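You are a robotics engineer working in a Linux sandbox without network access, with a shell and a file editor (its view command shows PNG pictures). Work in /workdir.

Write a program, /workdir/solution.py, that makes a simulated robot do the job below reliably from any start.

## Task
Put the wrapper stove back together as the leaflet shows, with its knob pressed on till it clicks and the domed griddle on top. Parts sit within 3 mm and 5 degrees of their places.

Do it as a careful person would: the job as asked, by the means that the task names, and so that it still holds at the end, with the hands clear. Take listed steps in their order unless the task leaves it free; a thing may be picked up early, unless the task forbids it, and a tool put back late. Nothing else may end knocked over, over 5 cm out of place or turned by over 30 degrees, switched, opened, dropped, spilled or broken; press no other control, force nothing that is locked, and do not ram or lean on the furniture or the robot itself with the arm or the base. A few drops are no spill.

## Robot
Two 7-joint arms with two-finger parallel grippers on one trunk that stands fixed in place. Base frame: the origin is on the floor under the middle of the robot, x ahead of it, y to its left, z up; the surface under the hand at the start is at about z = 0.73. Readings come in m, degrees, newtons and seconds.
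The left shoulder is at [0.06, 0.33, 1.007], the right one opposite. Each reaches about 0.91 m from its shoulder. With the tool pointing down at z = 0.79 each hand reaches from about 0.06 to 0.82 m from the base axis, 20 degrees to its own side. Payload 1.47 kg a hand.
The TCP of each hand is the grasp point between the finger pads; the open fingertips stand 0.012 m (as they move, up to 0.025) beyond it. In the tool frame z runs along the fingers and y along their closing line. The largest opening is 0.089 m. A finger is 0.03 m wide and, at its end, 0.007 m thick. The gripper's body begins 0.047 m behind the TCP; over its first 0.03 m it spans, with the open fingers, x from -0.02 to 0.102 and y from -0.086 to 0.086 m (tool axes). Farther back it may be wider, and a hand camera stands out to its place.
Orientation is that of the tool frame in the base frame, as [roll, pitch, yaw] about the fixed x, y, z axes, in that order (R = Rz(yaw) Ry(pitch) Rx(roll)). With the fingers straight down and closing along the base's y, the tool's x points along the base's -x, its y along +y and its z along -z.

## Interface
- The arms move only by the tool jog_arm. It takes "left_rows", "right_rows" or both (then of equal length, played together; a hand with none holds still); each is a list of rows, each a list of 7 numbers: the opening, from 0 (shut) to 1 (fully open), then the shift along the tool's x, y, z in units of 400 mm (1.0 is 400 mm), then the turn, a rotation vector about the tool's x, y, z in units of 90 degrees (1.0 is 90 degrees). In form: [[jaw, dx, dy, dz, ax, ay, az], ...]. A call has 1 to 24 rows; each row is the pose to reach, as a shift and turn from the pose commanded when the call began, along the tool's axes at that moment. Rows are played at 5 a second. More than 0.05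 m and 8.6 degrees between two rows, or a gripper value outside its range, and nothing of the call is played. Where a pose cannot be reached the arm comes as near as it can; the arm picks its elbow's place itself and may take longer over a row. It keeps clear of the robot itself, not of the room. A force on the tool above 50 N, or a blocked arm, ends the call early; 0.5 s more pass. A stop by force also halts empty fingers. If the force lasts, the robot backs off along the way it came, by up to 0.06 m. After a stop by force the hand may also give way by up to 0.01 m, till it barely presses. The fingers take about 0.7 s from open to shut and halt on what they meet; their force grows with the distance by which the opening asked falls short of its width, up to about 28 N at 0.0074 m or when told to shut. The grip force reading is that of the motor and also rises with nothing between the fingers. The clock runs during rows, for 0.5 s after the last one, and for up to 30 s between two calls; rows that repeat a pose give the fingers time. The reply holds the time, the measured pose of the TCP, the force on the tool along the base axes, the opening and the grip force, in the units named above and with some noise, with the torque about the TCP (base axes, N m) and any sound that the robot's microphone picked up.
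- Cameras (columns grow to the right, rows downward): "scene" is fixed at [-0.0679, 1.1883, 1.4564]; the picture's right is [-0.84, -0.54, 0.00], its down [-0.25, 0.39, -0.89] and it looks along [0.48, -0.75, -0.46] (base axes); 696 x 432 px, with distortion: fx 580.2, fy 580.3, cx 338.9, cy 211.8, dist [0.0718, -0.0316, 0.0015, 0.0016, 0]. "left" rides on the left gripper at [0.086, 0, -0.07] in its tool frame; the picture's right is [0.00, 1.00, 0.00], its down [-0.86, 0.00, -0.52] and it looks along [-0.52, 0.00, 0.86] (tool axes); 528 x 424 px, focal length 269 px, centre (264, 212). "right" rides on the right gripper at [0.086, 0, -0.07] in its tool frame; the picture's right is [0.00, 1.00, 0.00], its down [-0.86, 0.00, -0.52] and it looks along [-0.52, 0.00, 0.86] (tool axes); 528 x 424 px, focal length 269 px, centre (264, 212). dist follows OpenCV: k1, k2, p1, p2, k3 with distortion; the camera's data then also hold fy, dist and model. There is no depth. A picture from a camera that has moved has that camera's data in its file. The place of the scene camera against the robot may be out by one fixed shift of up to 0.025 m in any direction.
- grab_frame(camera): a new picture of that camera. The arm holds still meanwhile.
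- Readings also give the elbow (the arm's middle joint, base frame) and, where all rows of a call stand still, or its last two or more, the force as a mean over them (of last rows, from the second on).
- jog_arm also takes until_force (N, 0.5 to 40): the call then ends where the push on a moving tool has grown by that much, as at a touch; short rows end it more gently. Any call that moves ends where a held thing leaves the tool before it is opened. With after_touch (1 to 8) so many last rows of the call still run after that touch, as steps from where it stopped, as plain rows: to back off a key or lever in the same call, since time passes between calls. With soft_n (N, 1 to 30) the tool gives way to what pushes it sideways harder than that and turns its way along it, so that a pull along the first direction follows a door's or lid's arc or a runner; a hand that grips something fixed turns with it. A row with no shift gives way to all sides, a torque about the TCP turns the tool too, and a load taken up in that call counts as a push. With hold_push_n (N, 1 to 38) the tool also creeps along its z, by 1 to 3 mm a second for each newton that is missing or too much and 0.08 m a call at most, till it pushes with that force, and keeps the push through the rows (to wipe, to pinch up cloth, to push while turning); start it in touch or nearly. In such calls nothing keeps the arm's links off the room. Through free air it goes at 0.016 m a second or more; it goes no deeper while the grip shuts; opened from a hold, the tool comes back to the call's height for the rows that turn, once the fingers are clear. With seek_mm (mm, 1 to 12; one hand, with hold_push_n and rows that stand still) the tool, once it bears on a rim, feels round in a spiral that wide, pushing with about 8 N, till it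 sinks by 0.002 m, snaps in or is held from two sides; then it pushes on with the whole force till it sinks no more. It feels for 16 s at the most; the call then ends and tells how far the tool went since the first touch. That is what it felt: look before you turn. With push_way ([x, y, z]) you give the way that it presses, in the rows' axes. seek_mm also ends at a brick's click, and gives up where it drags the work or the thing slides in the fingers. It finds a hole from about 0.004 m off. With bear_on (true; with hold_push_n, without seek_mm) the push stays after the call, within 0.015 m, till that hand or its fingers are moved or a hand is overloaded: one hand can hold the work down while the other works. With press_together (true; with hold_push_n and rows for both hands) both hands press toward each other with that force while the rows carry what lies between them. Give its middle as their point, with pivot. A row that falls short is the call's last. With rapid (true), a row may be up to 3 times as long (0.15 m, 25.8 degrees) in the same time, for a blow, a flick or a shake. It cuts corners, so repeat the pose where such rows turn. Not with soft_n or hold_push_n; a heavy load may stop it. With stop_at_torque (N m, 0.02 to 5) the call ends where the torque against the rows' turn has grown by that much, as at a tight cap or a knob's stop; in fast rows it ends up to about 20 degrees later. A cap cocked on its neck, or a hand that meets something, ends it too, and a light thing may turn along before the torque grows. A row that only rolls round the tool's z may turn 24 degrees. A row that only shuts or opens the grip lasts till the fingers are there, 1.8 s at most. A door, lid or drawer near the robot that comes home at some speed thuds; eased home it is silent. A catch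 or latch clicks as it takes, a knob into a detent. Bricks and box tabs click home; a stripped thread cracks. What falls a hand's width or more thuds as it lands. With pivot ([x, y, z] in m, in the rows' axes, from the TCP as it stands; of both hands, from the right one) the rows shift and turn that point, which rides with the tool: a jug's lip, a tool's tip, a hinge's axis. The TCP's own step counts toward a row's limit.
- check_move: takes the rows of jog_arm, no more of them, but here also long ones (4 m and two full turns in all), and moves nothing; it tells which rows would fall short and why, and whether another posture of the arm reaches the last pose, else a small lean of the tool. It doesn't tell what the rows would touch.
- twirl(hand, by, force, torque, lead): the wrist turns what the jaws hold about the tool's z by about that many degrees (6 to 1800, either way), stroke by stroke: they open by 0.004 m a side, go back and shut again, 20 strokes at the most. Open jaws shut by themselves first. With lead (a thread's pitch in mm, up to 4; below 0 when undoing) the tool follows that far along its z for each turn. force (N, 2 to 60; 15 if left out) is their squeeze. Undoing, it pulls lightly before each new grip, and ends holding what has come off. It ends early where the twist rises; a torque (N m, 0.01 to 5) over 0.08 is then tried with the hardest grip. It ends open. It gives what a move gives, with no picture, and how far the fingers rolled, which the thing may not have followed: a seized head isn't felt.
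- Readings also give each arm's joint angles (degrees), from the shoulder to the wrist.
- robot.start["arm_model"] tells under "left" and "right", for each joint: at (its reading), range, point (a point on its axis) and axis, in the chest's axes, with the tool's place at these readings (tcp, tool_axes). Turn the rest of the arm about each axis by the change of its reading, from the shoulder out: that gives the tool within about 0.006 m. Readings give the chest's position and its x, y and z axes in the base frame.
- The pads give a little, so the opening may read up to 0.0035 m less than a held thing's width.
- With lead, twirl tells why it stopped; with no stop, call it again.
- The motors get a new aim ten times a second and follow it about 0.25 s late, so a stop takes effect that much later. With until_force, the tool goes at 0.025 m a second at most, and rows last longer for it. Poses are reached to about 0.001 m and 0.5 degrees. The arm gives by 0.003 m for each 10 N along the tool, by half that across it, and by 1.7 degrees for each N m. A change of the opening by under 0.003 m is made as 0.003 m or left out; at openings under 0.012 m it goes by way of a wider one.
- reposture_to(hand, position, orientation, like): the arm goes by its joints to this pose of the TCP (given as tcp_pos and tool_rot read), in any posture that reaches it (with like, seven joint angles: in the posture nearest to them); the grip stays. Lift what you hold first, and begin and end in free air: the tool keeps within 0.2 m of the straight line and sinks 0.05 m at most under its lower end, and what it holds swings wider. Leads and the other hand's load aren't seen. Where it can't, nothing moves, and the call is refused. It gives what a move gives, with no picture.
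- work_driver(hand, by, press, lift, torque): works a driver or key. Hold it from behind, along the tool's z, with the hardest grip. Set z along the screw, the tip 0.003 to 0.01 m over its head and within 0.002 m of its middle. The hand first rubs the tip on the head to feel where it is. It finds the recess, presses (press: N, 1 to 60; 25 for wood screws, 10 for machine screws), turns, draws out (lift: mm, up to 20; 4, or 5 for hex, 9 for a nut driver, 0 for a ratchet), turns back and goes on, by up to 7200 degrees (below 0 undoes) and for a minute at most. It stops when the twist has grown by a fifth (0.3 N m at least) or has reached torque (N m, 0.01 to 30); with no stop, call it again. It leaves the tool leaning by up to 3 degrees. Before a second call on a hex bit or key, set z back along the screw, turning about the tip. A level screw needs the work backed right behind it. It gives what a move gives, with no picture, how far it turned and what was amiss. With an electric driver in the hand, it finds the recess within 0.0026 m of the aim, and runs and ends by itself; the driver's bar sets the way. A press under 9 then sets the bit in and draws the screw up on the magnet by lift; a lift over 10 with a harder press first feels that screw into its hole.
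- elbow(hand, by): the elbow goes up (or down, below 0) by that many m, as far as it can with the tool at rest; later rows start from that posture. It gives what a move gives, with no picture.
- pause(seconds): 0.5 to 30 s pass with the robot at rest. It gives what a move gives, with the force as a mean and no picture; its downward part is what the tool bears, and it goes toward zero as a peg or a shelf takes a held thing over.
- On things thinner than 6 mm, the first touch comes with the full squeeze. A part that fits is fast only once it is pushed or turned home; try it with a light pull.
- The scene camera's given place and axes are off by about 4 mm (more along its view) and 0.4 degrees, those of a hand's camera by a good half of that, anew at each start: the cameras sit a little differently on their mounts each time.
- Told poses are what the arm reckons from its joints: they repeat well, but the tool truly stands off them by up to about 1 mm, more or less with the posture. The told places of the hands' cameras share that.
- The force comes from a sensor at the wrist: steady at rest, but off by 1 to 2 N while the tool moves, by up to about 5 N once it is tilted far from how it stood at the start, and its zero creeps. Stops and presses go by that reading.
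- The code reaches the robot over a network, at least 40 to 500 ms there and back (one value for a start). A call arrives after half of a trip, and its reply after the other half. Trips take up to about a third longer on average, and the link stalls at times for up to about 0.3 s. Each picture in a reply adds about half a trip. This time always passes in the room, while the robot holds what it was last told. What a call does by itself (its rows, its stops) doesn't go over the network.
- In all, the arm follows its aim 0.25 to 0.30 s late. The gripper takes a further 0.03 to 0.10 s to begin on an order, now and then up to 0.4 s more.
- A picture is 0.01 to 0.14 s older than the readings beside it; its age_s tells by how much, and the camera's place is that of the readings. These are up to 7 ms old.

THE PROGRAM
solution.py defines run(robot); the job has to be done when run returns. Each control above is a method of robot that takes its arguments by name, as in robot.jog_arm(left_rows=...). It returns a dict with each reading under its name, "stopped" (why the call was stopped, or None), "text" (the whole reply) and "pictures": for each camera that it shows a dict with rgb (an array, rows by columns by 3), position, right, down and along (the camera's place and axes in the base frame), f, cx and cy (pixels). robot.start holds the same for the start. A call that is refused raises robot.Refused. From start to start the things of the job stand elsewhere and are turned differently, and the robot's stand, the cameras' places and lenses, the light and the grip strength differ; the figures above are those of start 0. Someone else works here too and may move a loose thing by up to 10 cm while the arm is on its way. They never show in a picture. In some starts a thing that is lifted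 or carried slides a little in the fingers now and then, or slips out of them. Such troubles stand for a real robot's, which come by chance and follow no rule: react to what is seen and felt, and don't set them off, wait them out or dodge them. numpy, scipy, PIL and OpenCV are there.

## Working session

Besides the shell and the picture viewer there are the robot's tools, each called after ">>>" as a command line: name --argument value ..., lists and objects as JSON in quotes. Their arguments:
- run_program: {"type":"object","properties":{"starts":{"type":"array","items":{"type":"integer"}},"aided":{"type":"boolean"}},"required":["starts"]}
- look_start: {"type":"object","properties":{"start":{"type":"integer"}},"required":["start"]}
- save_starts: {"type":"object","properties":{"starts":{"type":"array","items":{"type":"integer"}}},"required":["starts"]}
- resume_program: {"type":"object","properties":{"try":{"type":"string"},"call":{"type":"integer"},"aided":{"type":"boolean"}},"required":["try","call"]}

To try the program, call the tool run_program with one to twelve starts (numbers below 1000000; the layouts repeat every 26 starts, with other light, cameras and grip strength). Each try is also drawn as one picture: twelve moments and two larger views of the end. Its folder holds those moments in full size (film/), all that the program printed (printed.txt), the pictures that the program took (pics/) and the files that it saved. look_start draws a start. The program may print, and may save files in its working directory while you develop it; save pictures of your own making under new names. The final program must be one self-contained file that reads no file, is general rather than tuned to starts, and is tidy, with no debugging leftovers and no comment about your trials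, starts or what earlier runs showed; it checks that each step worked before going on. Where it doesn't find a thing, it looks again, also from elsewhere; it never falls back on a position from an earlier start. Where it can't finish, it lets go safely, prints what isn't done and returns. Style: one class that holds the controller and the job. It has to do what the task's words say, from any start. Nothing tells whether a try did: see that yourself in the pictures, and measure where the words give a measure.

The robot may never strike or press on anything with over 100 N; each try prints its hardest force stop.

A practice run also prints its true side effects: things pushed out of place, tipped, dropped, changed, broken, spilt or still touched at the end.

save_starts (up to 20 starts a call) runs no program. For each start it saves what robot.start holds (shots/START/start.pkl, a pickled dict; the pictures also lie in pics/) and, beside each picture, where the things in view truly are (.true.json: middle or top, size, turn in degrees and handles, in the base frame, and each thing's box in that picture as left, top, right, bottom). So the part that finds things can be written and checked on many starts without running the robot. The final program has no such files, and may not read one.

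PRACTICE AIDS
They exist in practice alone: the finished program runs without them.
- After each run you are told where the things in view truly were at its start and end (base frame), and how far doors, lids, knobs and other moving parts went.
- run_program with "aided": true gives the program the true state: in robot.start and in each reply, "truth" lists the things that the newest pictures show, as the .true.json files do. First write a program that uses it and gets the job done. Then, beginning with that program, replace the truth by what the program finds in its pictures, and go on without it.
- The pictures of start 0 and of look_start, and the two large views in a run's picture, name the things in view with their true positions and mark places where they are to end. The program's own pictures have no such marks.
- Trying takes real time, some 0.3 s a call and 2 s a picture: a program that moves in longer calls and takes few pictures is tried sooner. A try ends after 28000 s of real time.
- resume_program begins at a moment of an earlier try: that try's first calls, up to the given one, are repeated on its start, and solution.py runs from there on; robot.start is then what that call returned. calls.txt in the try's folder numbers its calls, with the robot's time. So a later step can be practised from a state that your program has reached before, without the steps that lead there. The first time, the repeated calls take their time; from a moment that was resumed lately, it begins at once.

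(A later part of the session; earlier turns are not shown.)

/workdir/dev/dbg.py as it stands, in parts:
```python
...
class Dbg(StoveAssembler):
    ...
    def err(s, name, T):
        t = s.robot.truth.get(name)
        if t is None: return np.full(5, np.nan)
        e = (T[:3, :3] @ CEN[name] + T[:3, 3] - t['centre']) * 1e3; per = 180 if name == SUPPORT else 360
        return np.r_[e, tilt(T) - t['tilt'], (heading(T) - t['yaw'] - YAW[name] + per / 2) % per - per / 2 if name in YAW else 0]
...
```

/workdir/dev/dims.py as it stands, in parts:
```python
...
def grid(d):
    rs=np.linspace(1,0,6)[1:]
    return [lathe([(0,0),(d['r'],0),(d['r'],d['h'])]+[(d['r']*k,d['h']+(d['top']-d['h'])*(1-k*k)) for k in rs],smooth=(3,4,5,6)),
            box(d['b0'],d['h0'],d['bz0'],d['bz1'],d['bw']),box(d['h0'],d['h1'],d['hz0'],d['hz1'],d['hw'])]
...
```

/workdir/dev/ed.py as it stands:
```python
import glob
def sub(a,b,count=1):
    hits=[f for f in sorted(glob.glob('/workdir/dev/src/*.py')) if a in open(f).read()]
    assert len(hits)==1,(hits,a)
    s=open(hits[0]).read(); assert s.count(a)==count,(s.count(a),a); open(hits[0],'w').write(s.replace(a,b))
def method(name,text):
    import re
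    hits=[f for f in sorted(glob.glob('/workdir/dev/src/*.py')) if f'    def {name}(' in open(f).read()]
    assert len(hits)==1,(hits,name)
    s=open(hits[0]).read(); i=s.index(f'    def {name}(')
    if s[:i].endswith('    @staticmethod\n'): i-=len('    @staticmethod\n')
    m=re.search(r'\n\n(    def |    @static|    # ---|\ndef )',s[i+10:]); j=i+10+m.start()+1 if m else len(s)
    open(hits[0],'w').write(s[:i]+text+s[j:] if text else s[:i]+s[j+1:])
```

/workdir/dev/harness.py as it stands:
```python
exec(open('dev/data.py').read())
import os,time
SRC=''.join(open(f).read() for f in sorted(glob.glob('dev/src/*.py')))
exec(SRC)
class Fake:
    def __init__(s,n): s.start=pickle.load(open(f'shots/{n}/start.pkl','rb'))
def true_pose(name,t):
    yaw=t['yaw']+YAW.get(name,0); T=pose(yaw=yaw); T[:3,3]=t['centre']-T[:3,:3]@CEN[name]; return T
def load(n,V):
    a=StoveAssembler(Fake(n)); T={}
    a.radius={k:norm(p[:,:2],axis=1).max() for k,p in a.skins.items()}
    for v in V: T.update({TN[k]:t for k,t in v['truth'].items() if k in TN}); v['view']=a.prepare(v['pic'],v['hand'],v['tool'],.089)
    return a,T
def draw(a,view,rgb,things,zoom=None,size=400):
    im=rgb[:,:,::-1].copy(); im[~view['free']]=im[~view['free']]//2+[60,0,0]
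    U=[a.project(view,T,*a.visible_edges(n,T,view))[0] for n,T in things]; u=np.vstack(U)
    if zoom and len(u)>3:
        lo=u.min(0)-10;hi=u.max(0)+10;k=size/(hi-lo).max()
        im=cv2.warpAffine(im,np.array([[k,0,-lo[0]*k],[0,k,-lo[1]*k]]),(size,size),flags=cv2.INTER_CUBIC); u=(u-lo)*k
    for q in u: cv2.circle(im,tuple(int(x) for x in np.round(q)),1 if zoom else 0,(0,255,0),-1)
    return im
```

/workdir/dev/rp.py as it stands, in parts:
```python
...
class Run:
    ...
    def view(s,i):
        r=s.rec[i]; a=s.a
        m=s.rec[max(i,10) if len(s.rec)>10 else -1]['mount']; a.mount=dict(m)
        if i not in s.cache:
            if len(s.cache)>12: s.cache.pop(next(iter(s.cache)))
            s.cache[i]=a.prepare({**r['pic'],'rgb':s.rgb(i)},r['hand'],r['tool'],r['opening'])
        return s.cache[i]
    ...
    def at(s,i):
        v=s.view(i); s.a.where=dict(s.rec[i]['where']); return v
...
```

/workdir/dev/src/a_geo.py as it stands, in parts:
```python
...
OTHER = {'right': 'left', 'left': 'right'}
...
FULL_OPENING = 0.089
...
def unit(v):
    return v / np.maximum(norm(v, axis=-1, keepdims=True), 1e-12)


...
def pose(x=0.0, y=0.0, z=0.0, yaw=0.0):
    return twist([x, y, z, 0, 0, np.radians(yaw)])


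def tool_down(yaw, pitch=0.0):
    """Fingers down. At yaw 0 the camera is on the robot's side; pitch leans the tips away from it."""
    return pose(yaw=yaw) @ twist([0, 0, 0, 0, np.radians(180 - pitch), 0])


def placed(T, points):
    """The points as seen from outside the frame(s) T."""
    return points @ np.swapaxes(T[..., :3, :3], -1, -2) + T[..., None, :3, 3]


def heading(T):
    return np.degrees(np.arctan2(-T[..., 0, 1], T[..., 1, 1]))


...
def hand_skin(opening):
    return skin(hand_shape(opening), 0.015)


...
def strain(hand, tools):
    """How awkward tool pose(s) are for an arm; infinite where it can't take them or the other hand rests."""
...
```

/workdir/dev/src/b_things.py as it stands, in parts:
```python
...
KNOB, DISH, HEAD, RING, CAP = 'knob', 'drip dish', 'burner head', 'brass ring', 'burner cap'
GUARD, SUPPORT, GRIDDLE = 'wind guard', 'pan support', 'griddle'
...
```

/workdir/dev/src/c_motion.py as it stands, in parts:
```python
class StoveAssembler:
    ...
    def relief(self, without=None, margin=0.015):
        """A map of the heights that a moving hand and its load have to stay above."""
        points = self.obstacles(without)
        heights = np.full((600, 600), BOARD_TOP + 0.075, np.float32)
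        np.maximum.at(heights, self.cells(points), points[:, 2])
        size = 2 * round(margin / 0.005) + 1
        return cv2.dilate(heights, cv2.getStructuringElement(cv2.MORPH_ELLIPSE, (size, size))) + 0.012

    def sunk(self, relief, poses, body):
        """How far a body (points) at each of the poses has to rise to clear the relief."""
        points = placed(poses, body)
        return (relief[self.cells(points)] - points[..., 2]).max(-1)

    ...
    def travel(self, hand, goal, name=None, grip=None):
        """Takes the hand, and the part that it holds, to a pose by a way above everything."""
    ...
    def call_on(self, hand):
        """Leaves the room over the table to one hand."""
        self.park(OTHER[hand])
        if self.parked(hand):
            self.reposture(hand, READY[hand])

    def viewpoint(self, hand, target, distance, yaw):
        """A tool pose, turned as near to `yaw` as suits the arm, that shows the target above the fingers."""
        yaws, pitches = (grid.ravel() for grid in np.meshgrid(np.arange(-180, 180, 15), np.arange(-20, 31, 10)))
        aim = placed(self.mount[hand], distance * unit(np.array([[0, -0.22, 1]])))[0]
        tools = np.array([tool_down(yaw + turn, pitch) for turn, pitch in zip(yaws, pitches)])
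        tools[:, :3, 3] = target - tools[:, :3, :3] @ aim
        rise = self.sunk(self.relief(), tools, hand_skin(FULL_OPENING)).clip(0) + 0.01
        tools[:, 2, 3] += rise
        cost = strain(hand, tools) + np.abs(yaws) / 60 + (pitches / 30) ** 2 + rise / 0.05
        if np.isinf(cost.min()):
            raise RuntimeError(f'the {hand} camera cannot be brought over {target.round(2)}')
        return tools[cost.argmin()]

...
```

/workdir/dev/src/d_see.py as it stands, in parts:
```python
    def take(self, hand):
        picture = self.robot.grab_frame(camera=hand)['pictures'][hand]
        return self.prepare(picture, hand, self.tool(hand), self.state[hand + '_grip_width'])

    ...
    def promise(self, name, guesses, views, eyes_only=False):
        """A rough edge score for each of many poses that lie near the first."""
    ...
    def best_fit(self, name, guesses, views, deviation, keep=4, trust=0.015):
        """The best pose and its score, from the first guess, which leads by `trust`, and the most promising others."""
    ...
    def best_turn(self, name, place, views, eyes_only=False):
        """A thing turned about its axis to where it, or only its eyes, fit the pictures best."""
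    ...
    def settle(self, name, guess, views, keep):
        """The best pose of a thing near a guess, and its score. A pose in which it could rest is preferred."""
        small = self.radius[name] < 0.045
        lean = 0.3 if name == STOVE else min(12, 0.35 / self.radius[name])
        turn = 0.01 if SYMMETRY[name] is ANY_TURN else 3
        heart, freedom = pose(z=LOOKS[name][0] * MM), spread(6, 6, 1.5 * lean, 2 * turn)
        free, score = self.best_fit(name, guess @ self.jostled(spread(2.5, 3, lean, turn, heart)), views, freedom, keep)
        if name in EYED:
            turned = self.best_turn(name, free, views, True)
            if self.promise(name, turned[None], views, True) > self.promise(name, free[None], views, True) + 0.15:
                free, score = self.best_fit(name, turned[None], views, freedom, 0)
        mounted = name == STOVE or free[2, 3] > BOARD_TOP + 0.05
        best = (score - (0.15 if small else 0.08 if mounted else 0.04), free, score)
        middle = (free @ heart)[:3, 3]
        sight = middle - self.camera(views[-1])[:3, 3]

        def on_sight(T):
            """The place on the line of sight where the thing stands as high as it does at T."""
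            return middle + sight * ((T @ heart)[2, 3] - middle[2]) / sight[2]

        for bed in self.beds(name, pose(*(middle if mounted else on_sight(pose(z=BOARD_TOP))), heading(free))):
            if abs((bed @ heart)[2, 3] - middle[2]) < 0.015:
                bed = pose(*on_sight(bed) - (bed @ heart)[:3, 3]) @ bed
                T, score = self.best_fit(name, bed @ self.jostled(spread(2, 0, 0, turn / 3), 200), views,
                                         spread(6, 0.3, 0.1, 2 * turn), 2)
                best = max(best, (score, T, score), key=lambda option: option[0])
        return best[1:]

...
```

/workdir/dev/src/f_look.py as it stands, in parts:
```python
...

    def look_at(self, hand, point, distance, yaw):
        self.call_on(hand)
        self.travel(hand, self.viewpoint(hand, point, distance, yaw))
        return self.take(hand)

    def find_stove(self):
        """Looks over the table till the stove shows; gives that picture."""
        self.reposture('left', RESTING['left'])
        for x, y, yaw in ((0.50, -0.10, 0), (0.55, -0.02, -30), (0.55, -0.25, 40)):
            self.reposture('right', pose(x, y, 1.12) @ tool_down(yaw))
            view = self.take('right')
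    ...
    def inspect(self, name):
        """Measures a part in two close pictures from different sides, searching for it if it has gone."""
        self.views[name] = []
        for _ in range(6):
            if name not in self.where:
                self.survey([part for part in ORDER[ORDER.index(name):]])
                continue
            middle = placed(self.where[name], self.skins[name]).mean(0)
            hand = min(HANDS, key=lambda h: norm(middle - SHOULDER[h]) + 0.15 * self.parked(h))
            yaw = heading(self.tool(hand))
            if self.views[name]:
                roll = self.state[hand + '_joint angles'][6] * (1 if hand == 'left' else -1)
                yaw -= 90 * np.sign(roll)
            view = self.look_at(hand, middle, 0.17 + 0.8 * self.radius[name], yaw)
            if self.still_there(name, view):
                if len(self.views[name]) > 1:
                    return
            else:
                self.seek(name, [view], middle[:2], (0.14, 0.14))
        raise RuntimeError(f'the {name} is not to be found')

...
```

View /tmp/v.png

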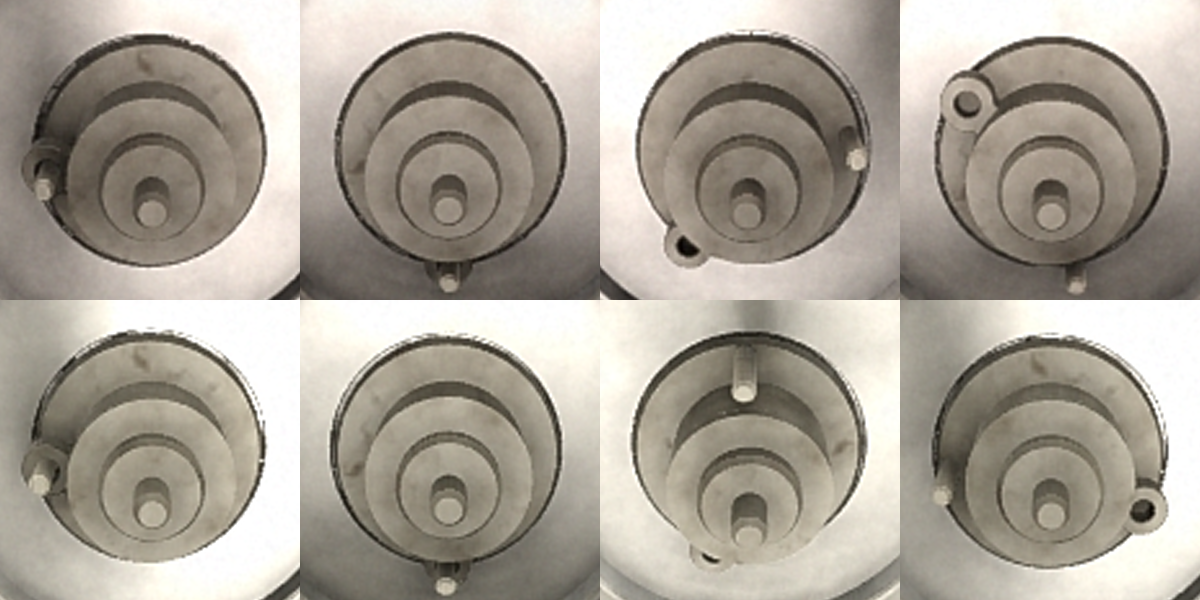

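```bash
cd /workdir && cat > /tmp/e.py <<'E'
import sys; sys.path.insert(0,'dev')
from ed import *
sub('''            turned = self.best_turn(name, free, views, True)
            if self.promise(name, turned[None], views, True) > self.promise(name, free[None], views, True) + 0.15:
                free, score = self.best_fit(name, turned[None], views, freedom, 0)
''','''            turned, turned_score = self.best_fit(name, self.best_turn(name, free, views, True)[None], views, freedom, 0)
            if turned_score > score + 0.02:
                free, score = turned, turned_score
''')
method('viewpoint','''    def viewpoint(self, hand, target, distance, yaw):
        """A tool pose, turned as near to `yaw` as suits the arm, that shows the target above the fingers; or None."""
        yaws, pitches = (grid.ravel() for grid in np.meshgrid(np.arange(-180, 180, 15), np.arange(-20, 31, 10)))
        aim = placed(self.mount[hand], distance * unit(np.array([[0, -0.22, 1]])))[0]
        tools = np.array([tool_down(yaw + turn, pitch) for turn, pitch in zip(yaws, pitches)])
        tools[:, :3, 3] = target - tools[:, :3, :3] @ aim
        rise = self.sunk(self.relief(), tools, hand_skin(FULL_OPENING)).clip(0) + 0.01
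        tools[:, 2, 3] += rise
        cost = strain(hand, tools) + np.abs(yaws) / 60 + (pitches / 30) ** 2 + rise / 0.05
        return tools[cost.argmin()] if np.isfinite(cost.min()) else None
''')
method('look_at','''    def look_at(self, hand, point, distance, yaw):
        """A picture of a point from this hand or, if it can't get there, from the other one."""
        for hand in (hand, OTHER[hand]):
            tool = self.viewpoint(hand, point, distance, yaw)
            if tool is not None:
                self.call_on(hand)
                self.travel(hand, tool)
                return self.take(hand)
        raise RuntimeError(f'no camera can be brought over {point.round(2)}')
''')
sub('''            yaw = heading(self.tool(hand))
            if self.views[name]:
''','''            yaw = heading(self.tool(hand))
            if self.views[name]:
                hand = self.views[name][-1]['hand']
                yaw = heading(self.tool(hand))
''')
E
python3 /tmp/e.py; grep -n "def inspect" -A24 dev/src/f_look.py; cat > /tmp/t.py <<'E'
exec(open('dev/rp.py').read())
import random
for name in (HEAD,SUPPORT):
  n=bad=bad2=0
  for d in sorted(glob.glob('runs/022_*'))[:int(sys.argv[1])]:
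    R=Run(d[5:]); a=R.a
    for e in R.ev:
        if e[0]!='see' or e[1]!=name: continue
        t=R.rec[e[2]]['truth'].get(name)
        if t is None or t['tilt']>2: continue
        V=[R.view(i) for i in (e[6] or [e[2]])]; R.at(e[2]); Tt=true_pose(name,t)
        if name==SUPPORT and len(V)!=2: continue
        T,sc=a.settle(name,Tt,V[-1:],2); T2,_=a.settle(name,Tt@pose(yaw=90),V,2); n+=1
        x,y=err(name,T,t)[4],err(name,T2,t)[4]
        if abs(x)>4 or abs(y)>4: print(d,name,e[2],len(V),f'z {Tt[2,3]:.2f} keep {x:.0f} recover {y:.0f}',flush=True)
  print(name,n)
E
(ulimit -v 3000000; timeout 550 python3 /tmp/t.py 12)
```

```text
72:    def inspect(self, name):
73-        """Measures a part in two close pictures from different sides, searching for it if it has gone."""
74-        self.views[name] = []
75-        for _ in range(6):
76-            if name not in self.where:
77-                self.survey([part for part in ORDER[ORDER.index(name):]])
78-                continue
79-            middle = placed(self.where[name], self.skins[name]).mean(0)
80-            hand = min(HANDS, key=lambda h: norm(middle - SHOULDER[h]) + 0.15 * self.parked(h))
81-            yaw = heading(self.tool(hand))
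82-            if self.views[name]:
83-                hand = self.views[name][-1]['hand']
84-                yaw = heading(self.tool(hand))
85-                roll = self.state[hand + '_joint angles'][6] * (1 if hand == 'left' else -1)
86-                yaw -= 90 * np.sign(roll)
87-            view = self.look_at(hand, middle, 0.17 + 0.8 * self.radius[name], yaw)
88-            if self.still_there(name, view):
89-                if len(self.views[name]) > 1:
90-                    return
91-            else:
92-                self.seek(name, [view], middle[:2], (0.14, 0.14))
93-        raise RuntimeError(f'the {name} is not to be found')
94-
95-    def stove_in(self, views):
96-        """The stove's pose as near pictures show it; it shares their small errors with the parts in them."""
runs/022_start38 burner head 30 1 z 0.81 keep -0 recover 82
runs/022_start38 burner head 31 2 z 0.81 keep 0 recover 85
runs/022_start38 burner head 33 3 z 0.81 keep 0 recover 86
runs/022_start42 burner head 22 1 z 0.74 keep -0 recover 88
burner head 67
pan support 19
```

```bash
cd /workdir && ls dev dev/src && wc -l dev/src/*.py && cat dev/build.sh && cat dev/sm.sh && cat dev/lg.sh
```

```text
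dev:
b2.py
b3.py
base.py
build.sh
bundle.py
data.py
dbg.py
dims.py
ed.py
geo.py
harness.py
kin.py
lay.py
lg.sh
mont.py
ph.py
rp.py
sm.sh
src
src_017
src_old1
t1.py
t10.py
t11.py
t2.py
t3.py
t4.py
t5.py
t6.py
t7.out
t7.py
t8.py
t9.py
t_geo.py
tab.py
v1.py
v2.py
v3.py
v4.py
v5.py
x1.py
x2.py
x3.py
x4.py
x5.py
x6.py

dev/src:
a_geo.py
b_things.py
c_motion.py
d_see.py
e_plan.py
f_look.py
g_job.py
  288 dev/src/a_geo.py
   77 dev/src/b_things.py
  169 dev/src/c_motion.py
  323 dev/src/d_see.py
  123 dev/src/e_plan.py
  114 dev/src/f_look.py
  220 dev/src/g_job.py
 1314 total
#!/bin/sh
cd /workdir
if [ "$1" = dbg ]; then cat dev/src/*.py dev/dbg.py > solution.py; else cat dev/src/*.py > solution.py; fi
python3 -m pyflakes solution.py 2>/dev/null | head; python3 -c "import ast;ast.parse(open('solution.py').read())"
#!/bin/sh
cd /workdir; for d in runs/$1_start*; do echo "== $(basename $d) $(grep END $d/log.txt)"; dev/lg.sh $(basename $d) 150 | grep -E "DROP|LANDED|LETGO R|seek|seated.*False|held\?" | grep -v 'held thing left' | grep -v 'seated griddle False.*yaw -*[0-9][0-9]' | sed -e 's/^\[\([0-9]*\) t[0-9]* /[\1 /' -e 's/LETGO RuntimeError: the//' | head -${2:-12}; done
#!/bin/sh
cd /workdir; cat runs/$1/log.txt | sed -e 's/the force on the tool changed by as much as was asked.*\[/touch [/' -e 's/  */ /g' -e 's/stopped in row/row/' | grep -v 'survey' | cut -c1-${2:-200}
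```

```bash
cd /workdir && cat dev/src/a_geo.py dev/src/b_things.py
```

```text
"""Puts the wrapper stove back together with two arms and their hand cameras.

Every thing is described by a small solid model. The program finds the things by matching the
models' edges to the pictures, plans a grip that both ends of the move allow, measures the held part
against the stove in one picture, lowers it by touch and checks by sight that it sits.
Poses are 4 x 4 matrices; the models are written in mm, everything else is in m and degrees.
"""
from functools import cache
from itertools import product

import cv2
import numpy as np
from numpy.linalg import inv, norm
from scipy.optimize import least_squares
from scipy.spatial import cKDTree
from scipy.spatial.transform import Rotation

MM = 1e-3
HANDS = ('right', 'left')
OTHER = {'right': 'left', 'left': 'right'}
TABLE_TOP = 0.730
BOARD_TOP = 0.738
FULL_OPENING = 0.089
HOVER = 0.045
SHOULDER = {'left': np.array([0.06, 0.33, 1.007]), 'right': np.array([0.06, -0.33, 1.007])}


# ---------------------------------------------------------------------------------- poses

def unit(v):
    return v / np.maximum(norm(v, axis=-1, keepdims=True), 1e-12)


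def dot(a, b):
    return (a * b).sum(-1)


def twist(v):
    """Pose(s) from a shift and a rotation vector (radians)."""
    v = np.asarray(v, float)
    T = np.tile(np.eye(4), v.shape[:-1] + (1, 1))
    T[..., :3, :3] = Rotation.from_rotvec(v[..., 3:]).as_matrix()
    T[..., :3, 3] = v[..., :3]
    return T


def untwist(T):
    return np.r_[T[:3, 3], Rotation.from_matrix(T[:3, :3]).as_rotvec()]


def pose(x=0.0, y=0.0, z=0.0, yaw=0.0):
    return twist([x, y, z, 0, 0, np.radians(yaw)])


def tool_down(yaw, pitch=0.0):
    """Fingers down. At yaw 0 the camera is on the robot's side; pitch leans the tips away from it."""
    return pose(yaw=yaw) @ twist([0, 0, 0, 0, np.radians(180 - pitch), 0])


def placed(T, points):
    """The points as seen from outside the frame(s) T."""
    return points @ np.swapaxes(T[..., :3, :3], -1, -2) + T[..., None, :3, 3]


def heading(T):
    return np.degrees(np.arctan2(-T[..., 0, 1], T[..., 1, 1]))


def tilt(T):
    return np.degrees(np.arccos(np.clip(T[..., 2, 2], -1, 1)))


def spread(shift, lift, lean, turn, frame=np.eye(4)):
    """The doubt in a pose as six moves (columns): mm across and along a frame's z, degrees of lean and turn."""
    sizes = np.r_[np.r_[np.ones(2) * shift, lift] * MM, np.radians(np.r_[np.ones(2) * lean, turn])]
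    return np.array([untwist(frame @ move @ inv(frame)) for move in twist(np.diag(sizes))]).T


# ---------------------------------------------------------------------------------- solids

def lathe(outline, x=0, y=0, smooth=(), fillet=0, faint=False):
    """A counter-clockwise (r, z) outline swept round a vertical axis; smooth corners show no edge."""
    return dict(round=True, outline=np.array(outline, float) * MM, frame=pose(x * MM, y * MM), smooth=smooth,
                fillet=fillet * MM, faint=faint)


def prism(outline, width, yaw=0, y=0, fillet=0):
    """A convex counter-clockwise (x, z) outline drawn out along y and turned about z."""
    return dict(round=False, outline=np.array(outline, float) * MM, frame=pose(yaw=yaw) @ pose(y=y * MM),
                half=width * MM / 2, fillet=fillet * MM, faint=fillet > 2)


def block(x0, x1, z0, z1, width, y=0, fillet=0):
    return prism([(x0, z0), (x1, z0), (x1, z1), (x0, z1)], width, 0, y, fillet)


def peg(r, z0, z1, bevel, x=0, y=0):
    return lathe([(0, z0), (r, z0), (r, z1 - bevel), (r - bevel, z1), (0, z1)], x, y)


def tube(inner, outer, z0, z1, x=0, y=0, fillet=0):
    return lathe([(inner, z0), (outer, z0), (outer, z1), (inner, z1)], x, y, fillet=fillet)


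def sides(solid):
    """Start, end and outward normal of each side of a solid's outline."""
    a = solid['outline']
    b = np.roll(a, -1, axis=0)
    along = unit(b - a)
    return a, b, np.c_[along[:, 1], -along[:, 0]]


def between(a, b, count):
    return a + np.multiply.outer((np.arange(count) + 0.5) / count, np.subtract(b, a))


def circle(r, z, count):
    angle = between(0, 2 * np.pi, count)
    return np.c_[r * np.cos(angle), r * np.sin(angle), np.full(count, z)]


def skin(model, gap):
    """Points on the surface of a model, at most `gap` apart."""
    def steps(a, b):
        return np.linspace(a, b, int(norm(np.subtract(b, a)) / gap) + 2)

    points = []
    for solid in model:
        a, b, _ = sides(solid)
        rim = np.vstack([steps(p, q)[:-1] for p, q in zip(a, b)])
        if solid['round']:
            local = [circle(r, z, int(2 * np.pi * r / gap) + 1) for r, z in rim]
        else:
            ends = np.vstack([steps(p, a.mean(0)) for p in rim])
            ends = ends[np.unique(np.round(ends / gap), axis=0, return_index=True)[1]]
            local = [np.insert(rim, 1, y, axis=1) for y in steps(-solid['half'], solid['half'])]
            local += [np.insert(ends, 1, y, axis=1) for y in (-solid['half'], solid['half'])]
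        points.append(placed(solid['frame'], np.vstack(local)))
    return np.vstack(points)


def sharp_edges(solid, eye):
    """Points on a solid's edges and outlines as seen from `eye`, with their tangents and outward mitres."""
    a, b, normal = sides(solid)
    before = np.roll(normal, 1, axis=0)
    mitres = (normal + before) / (1 + dot(normal, before))[:, None]
    lines, runs = [], []
    if solid['round']:
        for k, ((r, z), (out, up)) in enumerate(zip(a, mitres)):
            if r > 0 and k not in solid['smooth']:
                ring = circle(1, 0, int(np.clip(r / MM * (4 if solid['faint'] else 1.6), 14, 110)))
                runs.append((ring * r + [0, 0, z], np.cross([0, 0, 1], ring), ring * out + [0, 0, up]))
        for (r, z0), (_, z1), (out, _) in zip(a, b, normal):
            if out > 0.97 and z1 - z0 > 3.5 * MM:
                for angle in np.arctan2(eye[1], eye[0]) + np.arccos(min(r / norm(eye[:2]), 1)) * np.array([-1, 1]):
                    x, y = np.cos(angle), np.sin(angle)
                    lines.append(((r * x, r * y, z0), (r * x, r * y, z1), (x, y, 0)))
    else:
        half = solid['half']
        for (x0, z0), (x1, z1), (nx, nz), (mx, mz) in zip(a, b, normal, mitres):
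            lines += [((x0, side * half, z0), (x1, side * half, z1), (nx, side, nz)) for side in (-1, 1)]
            lines.append(((x0, -half, z0), (x0, half, z0), (mx, 0, mz)))
    for p, q, mitre in np.array(lines).reshape(-1, 3, 3):
        count = int(np.clip(norm(q - p) / (4 * MM), 1, 40))
        runs.append((between(p, q, count), np.tile(unit(q - p), (count, 1)), np.tile(mitre, (count, 1))))
    return map(np.vstack, zip(*runs))


def edges(model, eye):
    """A model's edges from `eye`: points just outside the sharp ones, where fillets make them show, tangents.

    The edges of a faint solid show only where they are its outline.
    """
    found = []
    for solid in model:
        frame, own_eye = solid['frame'], placed(inv(solid['frame']), eye[None])[0]
        points, tangents, mitres = sharp_edges(solid, own_eye)
        across = unit(np.cross(tangents, points - own_eye))
        jut = dot(across, mitres)[:, None]
        shown = points - solid['fillet'] * (jut - jut.clip(-1, 1)) * across
        keep = (np.abs(jut[:, 0]) > 0.999) | (not solid['faint'])
        found.append((placed(frame, points + 0.04 * MM * mitres)[keep], placed(frame, shown)[keep],
                      tangents[keep] @ frame[:3, :3].T))
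    return map(np.vstack, zip(*found))


def hidden(model, points, eye):
    """Which points the model hides from `eye`."""
    hit = np.zeros(len(points), bool)
    with np.errstate(all='ignore'):
        for solid in model:
            a, b, normal = sides(solid)
            start = placed(inv(solid['frame']), points)
            ray = placed(inv(solid['frame']), eye[None]) - start
            if not solid['round']:
                faces = np.r_[np.insert(normal, 1, 0, axis=1), [[0, -1, 0], [0, 1, 0]]]
                rate = ray @ faces.T
                t = (np.r_[dot(normal, a), solid['half'], solid['half']] - start @ faces.T) / rate
                hit |= np.where(rate < 0, t, 0).max(1).clip(0) < np.where(rate >= 0, t, 1).min(1).clip(None, 1)
                continue
            for (r0, z0), (r1, z1) in zip(a, b):
                if z0 == z1:
                    t = (z0 - start[:, 2]) / ray[:, 2]
                    r = norm(start[:, :2] + t[:, None] * ray[:, :2], axis=1)
                    hit |= (t > 0) & (t < 1) & (r >= min(r0, r1)) & (r <= max(r0, r1))
                elif r0 + r1 > 0:
                    slope = (r1 - r0) / (z1 - z0)
                    r, dr = r0 + slope * (start[:, 2] - z0), slope * ray[:, 2]
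                    qa = dot(ray[:, :2], ray[:, :2]) - dr ** 2
                    qb = dot(start[:, :2], ray[:, :2]) - r * dr
                    root = np.sqrt(qb ** 2 - qa * (dot(start[:, :2], start[:, :2]) - r ** 2))
                    for t in ((-qb - root) / qa, (-qb + root) / qa):
                        z = start[:, 2] + t * ray[:, 2]
                        hit |= (t > 0) & (t < 1) & (z >= min(z0, z1)) & (z <= max(z0, z1))
    return hit


# ---------------------------------------------------------------------------------- the robot

RESTING = {'left': pose(0.28, 0.38, 1.03) @ tool_down(70), 'right': pose(0.31, -0.39, 1.03) @ tool_down(-70)}
READY = {'left': pose(0.42, 0.25, 1.02) @ tool_down(70), 'right': pose(0.50, -0.33, 1.02) @ tool_down(-70)}


def fingertip(opening):
    """How far the fingertips stand beyond the TCP; they swing forward as they shut."""
    return np.sqrt(0.055 ** 2 - (opening / 2 - 0.009) ** 2) - 0.030


def hand_shape(opening):
    """Fingertips, fingers, knuckles, body, camera and wrist as blocks in the tool frame."""
    half, tip = opening / MM / 2, fingertip(opening) / MM
    fingers = [block(-reach, reach, tip - back, tip - front, thick, side * (half + thick / 2))
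               for reach, front, back, thick in ((15, 0, 14, 7), (15, 14, 38, 13), (17, 38, 70, 24))
               for side in (-1, 1)]
    return fingers + [block(-20, 20, -110, -45, 110 + 1.4 * half), block(20, 105, -120, -50, 100),
                      block(-50, 50, -290, -85, 110)]


@cache
def hand_boxes(opening):
    """The lowest and the highest corner of each block of the hand."""
    corners = [skin([solid], 1) for solid in hand_shape(opening)]
    return np.array([(points.min(0), points.max(0)) for points in corners])


@cache
def hand_skin(opening):
    return skin(hand_shape(opening), 0.015)


def arm_joints(hand, tools):
    """Joint angles of the elbow-up posture for tool pose(s), and the reach that is left to spare."""
    upper, upper_bend = np.hypot(0.0525, 0.293), np.arctan2(0.0525, 0.293)
    fore, fore_bend = np.hypot(0.0775, 0.3425), np.arctan2(0.0775, 0.3425)
    x, z = tools[..., :3, 0], tools[..., :3, 2]
    forearm = flange = tools[..., :3, 3] - 0.2468 * z - SHOULDER[hand]
    for _ in range(5):
        offset = unit(forearm - dot(forearm, z)[..., None] * z)
        wrist = flange - 0.076 * offset
        far = norm(wrist, axis=-1)
        span = far.clip(0.1, upper + fore - 1e-6)
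        bearing, dip = np.arctan2(wrist[..., 1], wrist[..., 0]), np.arccos(wrist[..., 2] / far)
        shoulder = dip - upper_bend - np.arccos((upper ** 2 + span ** 2 - fore ** 2) / (2 * upper * span))
        slope = dip + fore_bend + np.arccos((fore ** 2 + span ** 2 - upper ** 2) / (2 * fore * span))
        forearm = np.stack([np.sin(slope) * np.cos(bearing), np.sin(slope) * np.sin(bearing), np.cos(slope)], -1)
    elbow_axis = np.stack([-np.sin(bearing), np.cos(bearing), 0 * bearing], -1)
    wrist_axis = unit(np.cross(forearm, z))
    roll = np.arctan2(dot(np.cross(elbow_axis, wrist_axis), forearm), dot(elbow_axis, wrist_axis))
    spin = np.arctan2(dot(np.cross(offset, x), z), dot(offset, x))
    side = 1 if hand == 'right' else -1
    angles = [side * bearing, shoulder, 0 * far, slope - shoulder, side * roll, np.arccos(dot(forearm, z)), side * spin]
    return np.degrees(np.stack(angles, -1)), upper + fore - far


def elbow_swing(hand, angles):
    """How far (degrees) the right upper arm leans back in a way that takes its elbow toward the wall."""
    return (-angles[..., 1] - 14 * (angles[..., 0] < 35)) * (hand == 'right')


def strain(hand, tools):
    """How awkward tool pose(s) are for an arm; infinite where it can't take them or the other hand rests."""
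    angles, spare = arm_joints(hand, tools)
    spin, back = np.abs(angles[..., 6]), -angles[..., 1] * (hand == 'right')
    room = norm(tools[..., :2, 3] - RESTING[OTHER[hand]][:2, 3], axis=-1)
    allowed = (spare > 0.012) & (spin < 168) & (elbow_swing(hand, angles) < 16) & (room > 0.24)
    allowed &= (angles[..., 3] < 169) & (angles[..., 5] > 20)
    cost = 0.02 / spare.clip(0.012) + (spin - 145).clip(0) / 40 + back.clip(0) / 15 + 20 * (0.32 - room).clip(0)
    return np.where(allowed, cost, np.inf)


# ---------------------------------------------------------------------------------- the things

STOVE, FURNITURE, FINGERS = 'stove body', 'furniture', 'fingers'
KNOB, DISH, HEAD, RING, CAP = 'knob', 'drip dish', 'burner head', 'brass ring', 'burner cap'
GUARD, SUPPORT, GRIDDLE = 'wind guard', 'pan support', 'griddle'
ORDER = (KNOB, DISH, HEAD, RING, CAP, GUARD, SUPPORT, GRIDDLE)

# Each model stands on z = 0. The stove's origin is on the burner's axis and its x runs to its back;
# the head's eye lies toward its -x, the support's eyes and the griddle's handle along their x. The
# furniture is the room to keep out of, as seen from the stove: the leaflet, the wall and the fridge.
# The fingers are the ends of the fully open ones, in the tool frame.
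MODELS = {
    STOVE: [block(-126.7, 90.1, 59.2, 66, 217.8), block(-126.4, 89.8, 5, 59.2, 215.8, fillet=6),
            peg(36.6, 66, 72.8, 2.2), peg(10, 72.8, 88.8, 1.7), peg(3, 72.8, 99.8, 1, -31),
            peg(4, 66, 83.5, 1.6, 0, 92), peg(4, 66, 83.5, 1.6, 0, -92),
            tube(0, 7, 66, 66.3, -98, -78), peg(4, 66.3, 81.7, 1, -98, -78)],
    FURNITURE: [prism([(140, 0), (380, 0), (380, 270), (260, 270)], 480, y=-20),
                block(-400, 380, 0, 700, 10, -585), block(-180, 380, 0, 700, 10, 640)],
    FINGERS: [solid for side in (-1, 1) for solid in (block(-14.5, 14.5, -24, 10.3, 2.8, side * 45.8),
                                                      block(-14.7, 14.7, -2, 10.5, 4.8, side * 49.6))],
    KNOB: [lathe([(0, 0), (18.8, 0), (18, 17.7), (15, 20), (0, 20)])],
    DISH: [lathe([(37.3, 0), (68.1, 0), (67.8, 15.2), (66.1, 15.2), (65.4, 3), (37.3, 3)])],
    HEAD: [tube(0, 23.9, 0, 23.8), peg(15, 23.8, 30.6, 1.6), peg(5, 30.6, 45.6, 1.55), tube(3.9, 7.55, 0, 10.8, -31)],
    RING: [tube(17, 25.65, 0, 11.15)],
    CAP: [lathe([(0, 0), (18.9, 0), (18.9, 11.3), (18.05, 14.6), (0, 15)], faint=True)],
    GUARD: [tube(61.1, 64, 0, 35.7)],
    SUPPORT: [tube(69.6, 79, 1, 6.9), tube(4.75, 11, 1, 6.9, 92.05), tube(4.75, 11, 1, 6.9, -92.05)] + [
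        prism(outline, 5.8, yaw) for yaw in (45, 135, 225, 315) for outline in (
            [(70.1, 6.9), (78.8, 6.9), (83.7, 55.2), (70.8, 55.2)],
            [(70.8, 55.2), (93.8, 55.2), (93.8, 67.4), (40, 67.4), (40, 61.6)],
            [(86.7, 67.4), (93.8, 67.4), (93.8, 77.5), (91.1, 77.5), (86.7, 71)])],
    GRIDDLE: [lathe([(0, 0), (85, 0), (85, 8.6), (68, 15.4), (51, 20.6), (34, 25), (17, 27.3), (0, 28)],
                    smooth=(3, 4, 5, 6)),
              block(79, 109, 12.7, 17, 15), block(109, 189.6, 14.5, 26, 21.8, fillet=1.6)],
}
BOARD_MIDDLE, BOARD_HALF = np.array([-0.043, 0, 0]), np.array([0.170, 0.450])
EYED = (HEAD, SUPPORT)

# How to know a thing: the height (mm) of its clearest circles, the least share of its edges that
# has to show, and the ranges of hue (degrees), saturation and brightness (1 is the board's).
LOOKS = {
    STOVE: (71, 0.4, (-30, 330), (0, 0.3), (0.25, 2)),
    KNOB: (17.5, 0.45, (3, 32), (0.4, 1), (0.2, 2)),
    DISH: (16, 0.5, (-30, 330), (0, 0.2), (0.3, 2)),
    HEAD: (26, 0.4, (-30, 330), (0, 0.2), (0.28, 0.92)),
    RING: (11, 0.45, (33, 68), (0.2, 1), (0.25, 2)),
    CAP: (7.5, 0.6, (-30, 330), (0, 0.45), (0, 0.42)),
    GUARD: (36, 0.5, (-15, 16), (0.3, 1), (0.1, 1.2)),
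    SUPPORT: (4, 0.45, (-30, 330), (0, 0.5), (0, 0.5)),
    GRIDDLE: (9, 0.5, (-30, 330), (0, 0.8), (0.1, 0.72)),
}

# The turns (degrees) about its axis that leave a thing looking the same.
ANY_TURN = tuple(range(0, 360, 15))
SYMMETRY = {STOVE: (0,), KNOB: ANY_TURN, DISH: ANY_TURN, HEAD: (0,), RING: ANY_TURN, CAP: ANY_TURN,
            GUARD: ANY_TURN, SUPPORT: (0, 180), GRIDDLE: (0,)}

# Where each part belongs on the stove: x, y, z (mm) and its turn.
SEATS = {KNOB: (-98, -78, 68, 0), DISH: (0, 0, 66, 0), HEAD: (0, 0, 72.6, 0), RING: (0, 0, 96.6, 0),
         CAP: (0, 0, 107.8, 0), GUARD: (0, 0, 69.6, 0), SUPPORT: (0, 0, 66, 90), GRIDDLE: (0, 0, 133.6, 90)}

# How each part is taken, the fingers closing along a radius (mm): the width between them, their
# opening before, their middle's distance from the axis, the height of their tips, how much of a
# tip's half width has something under it, and the directions that the radius may have. The heavy
# parts are held along an arm or the handle, as they would swivel between the pads if held across.
GRIPS = {
    KNOB: (38, 58, 0, 4, 15, ANY_TURN),
    DISH: (4, 22, 67, 5.5, 15, ANY_TURN),
    HEAD: (10, 30, 0, 32.5, 15, ANY_TURN),
    RING: (52, 72, 0, 2.5, 15, ANY_TURN),
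    CAP: (38, 58, 0, 2.5, 15, ANY_TURN),
    GUARD: (4, 22, 62.5, 19, 15, ANY_TURN),
    SUPPORT: (54, 70, 67.8, 53, 0, (45, 135, 225, 315)),
    GRIDDLE: (82, 89, 149, 18, 8, (0,)),
}
```

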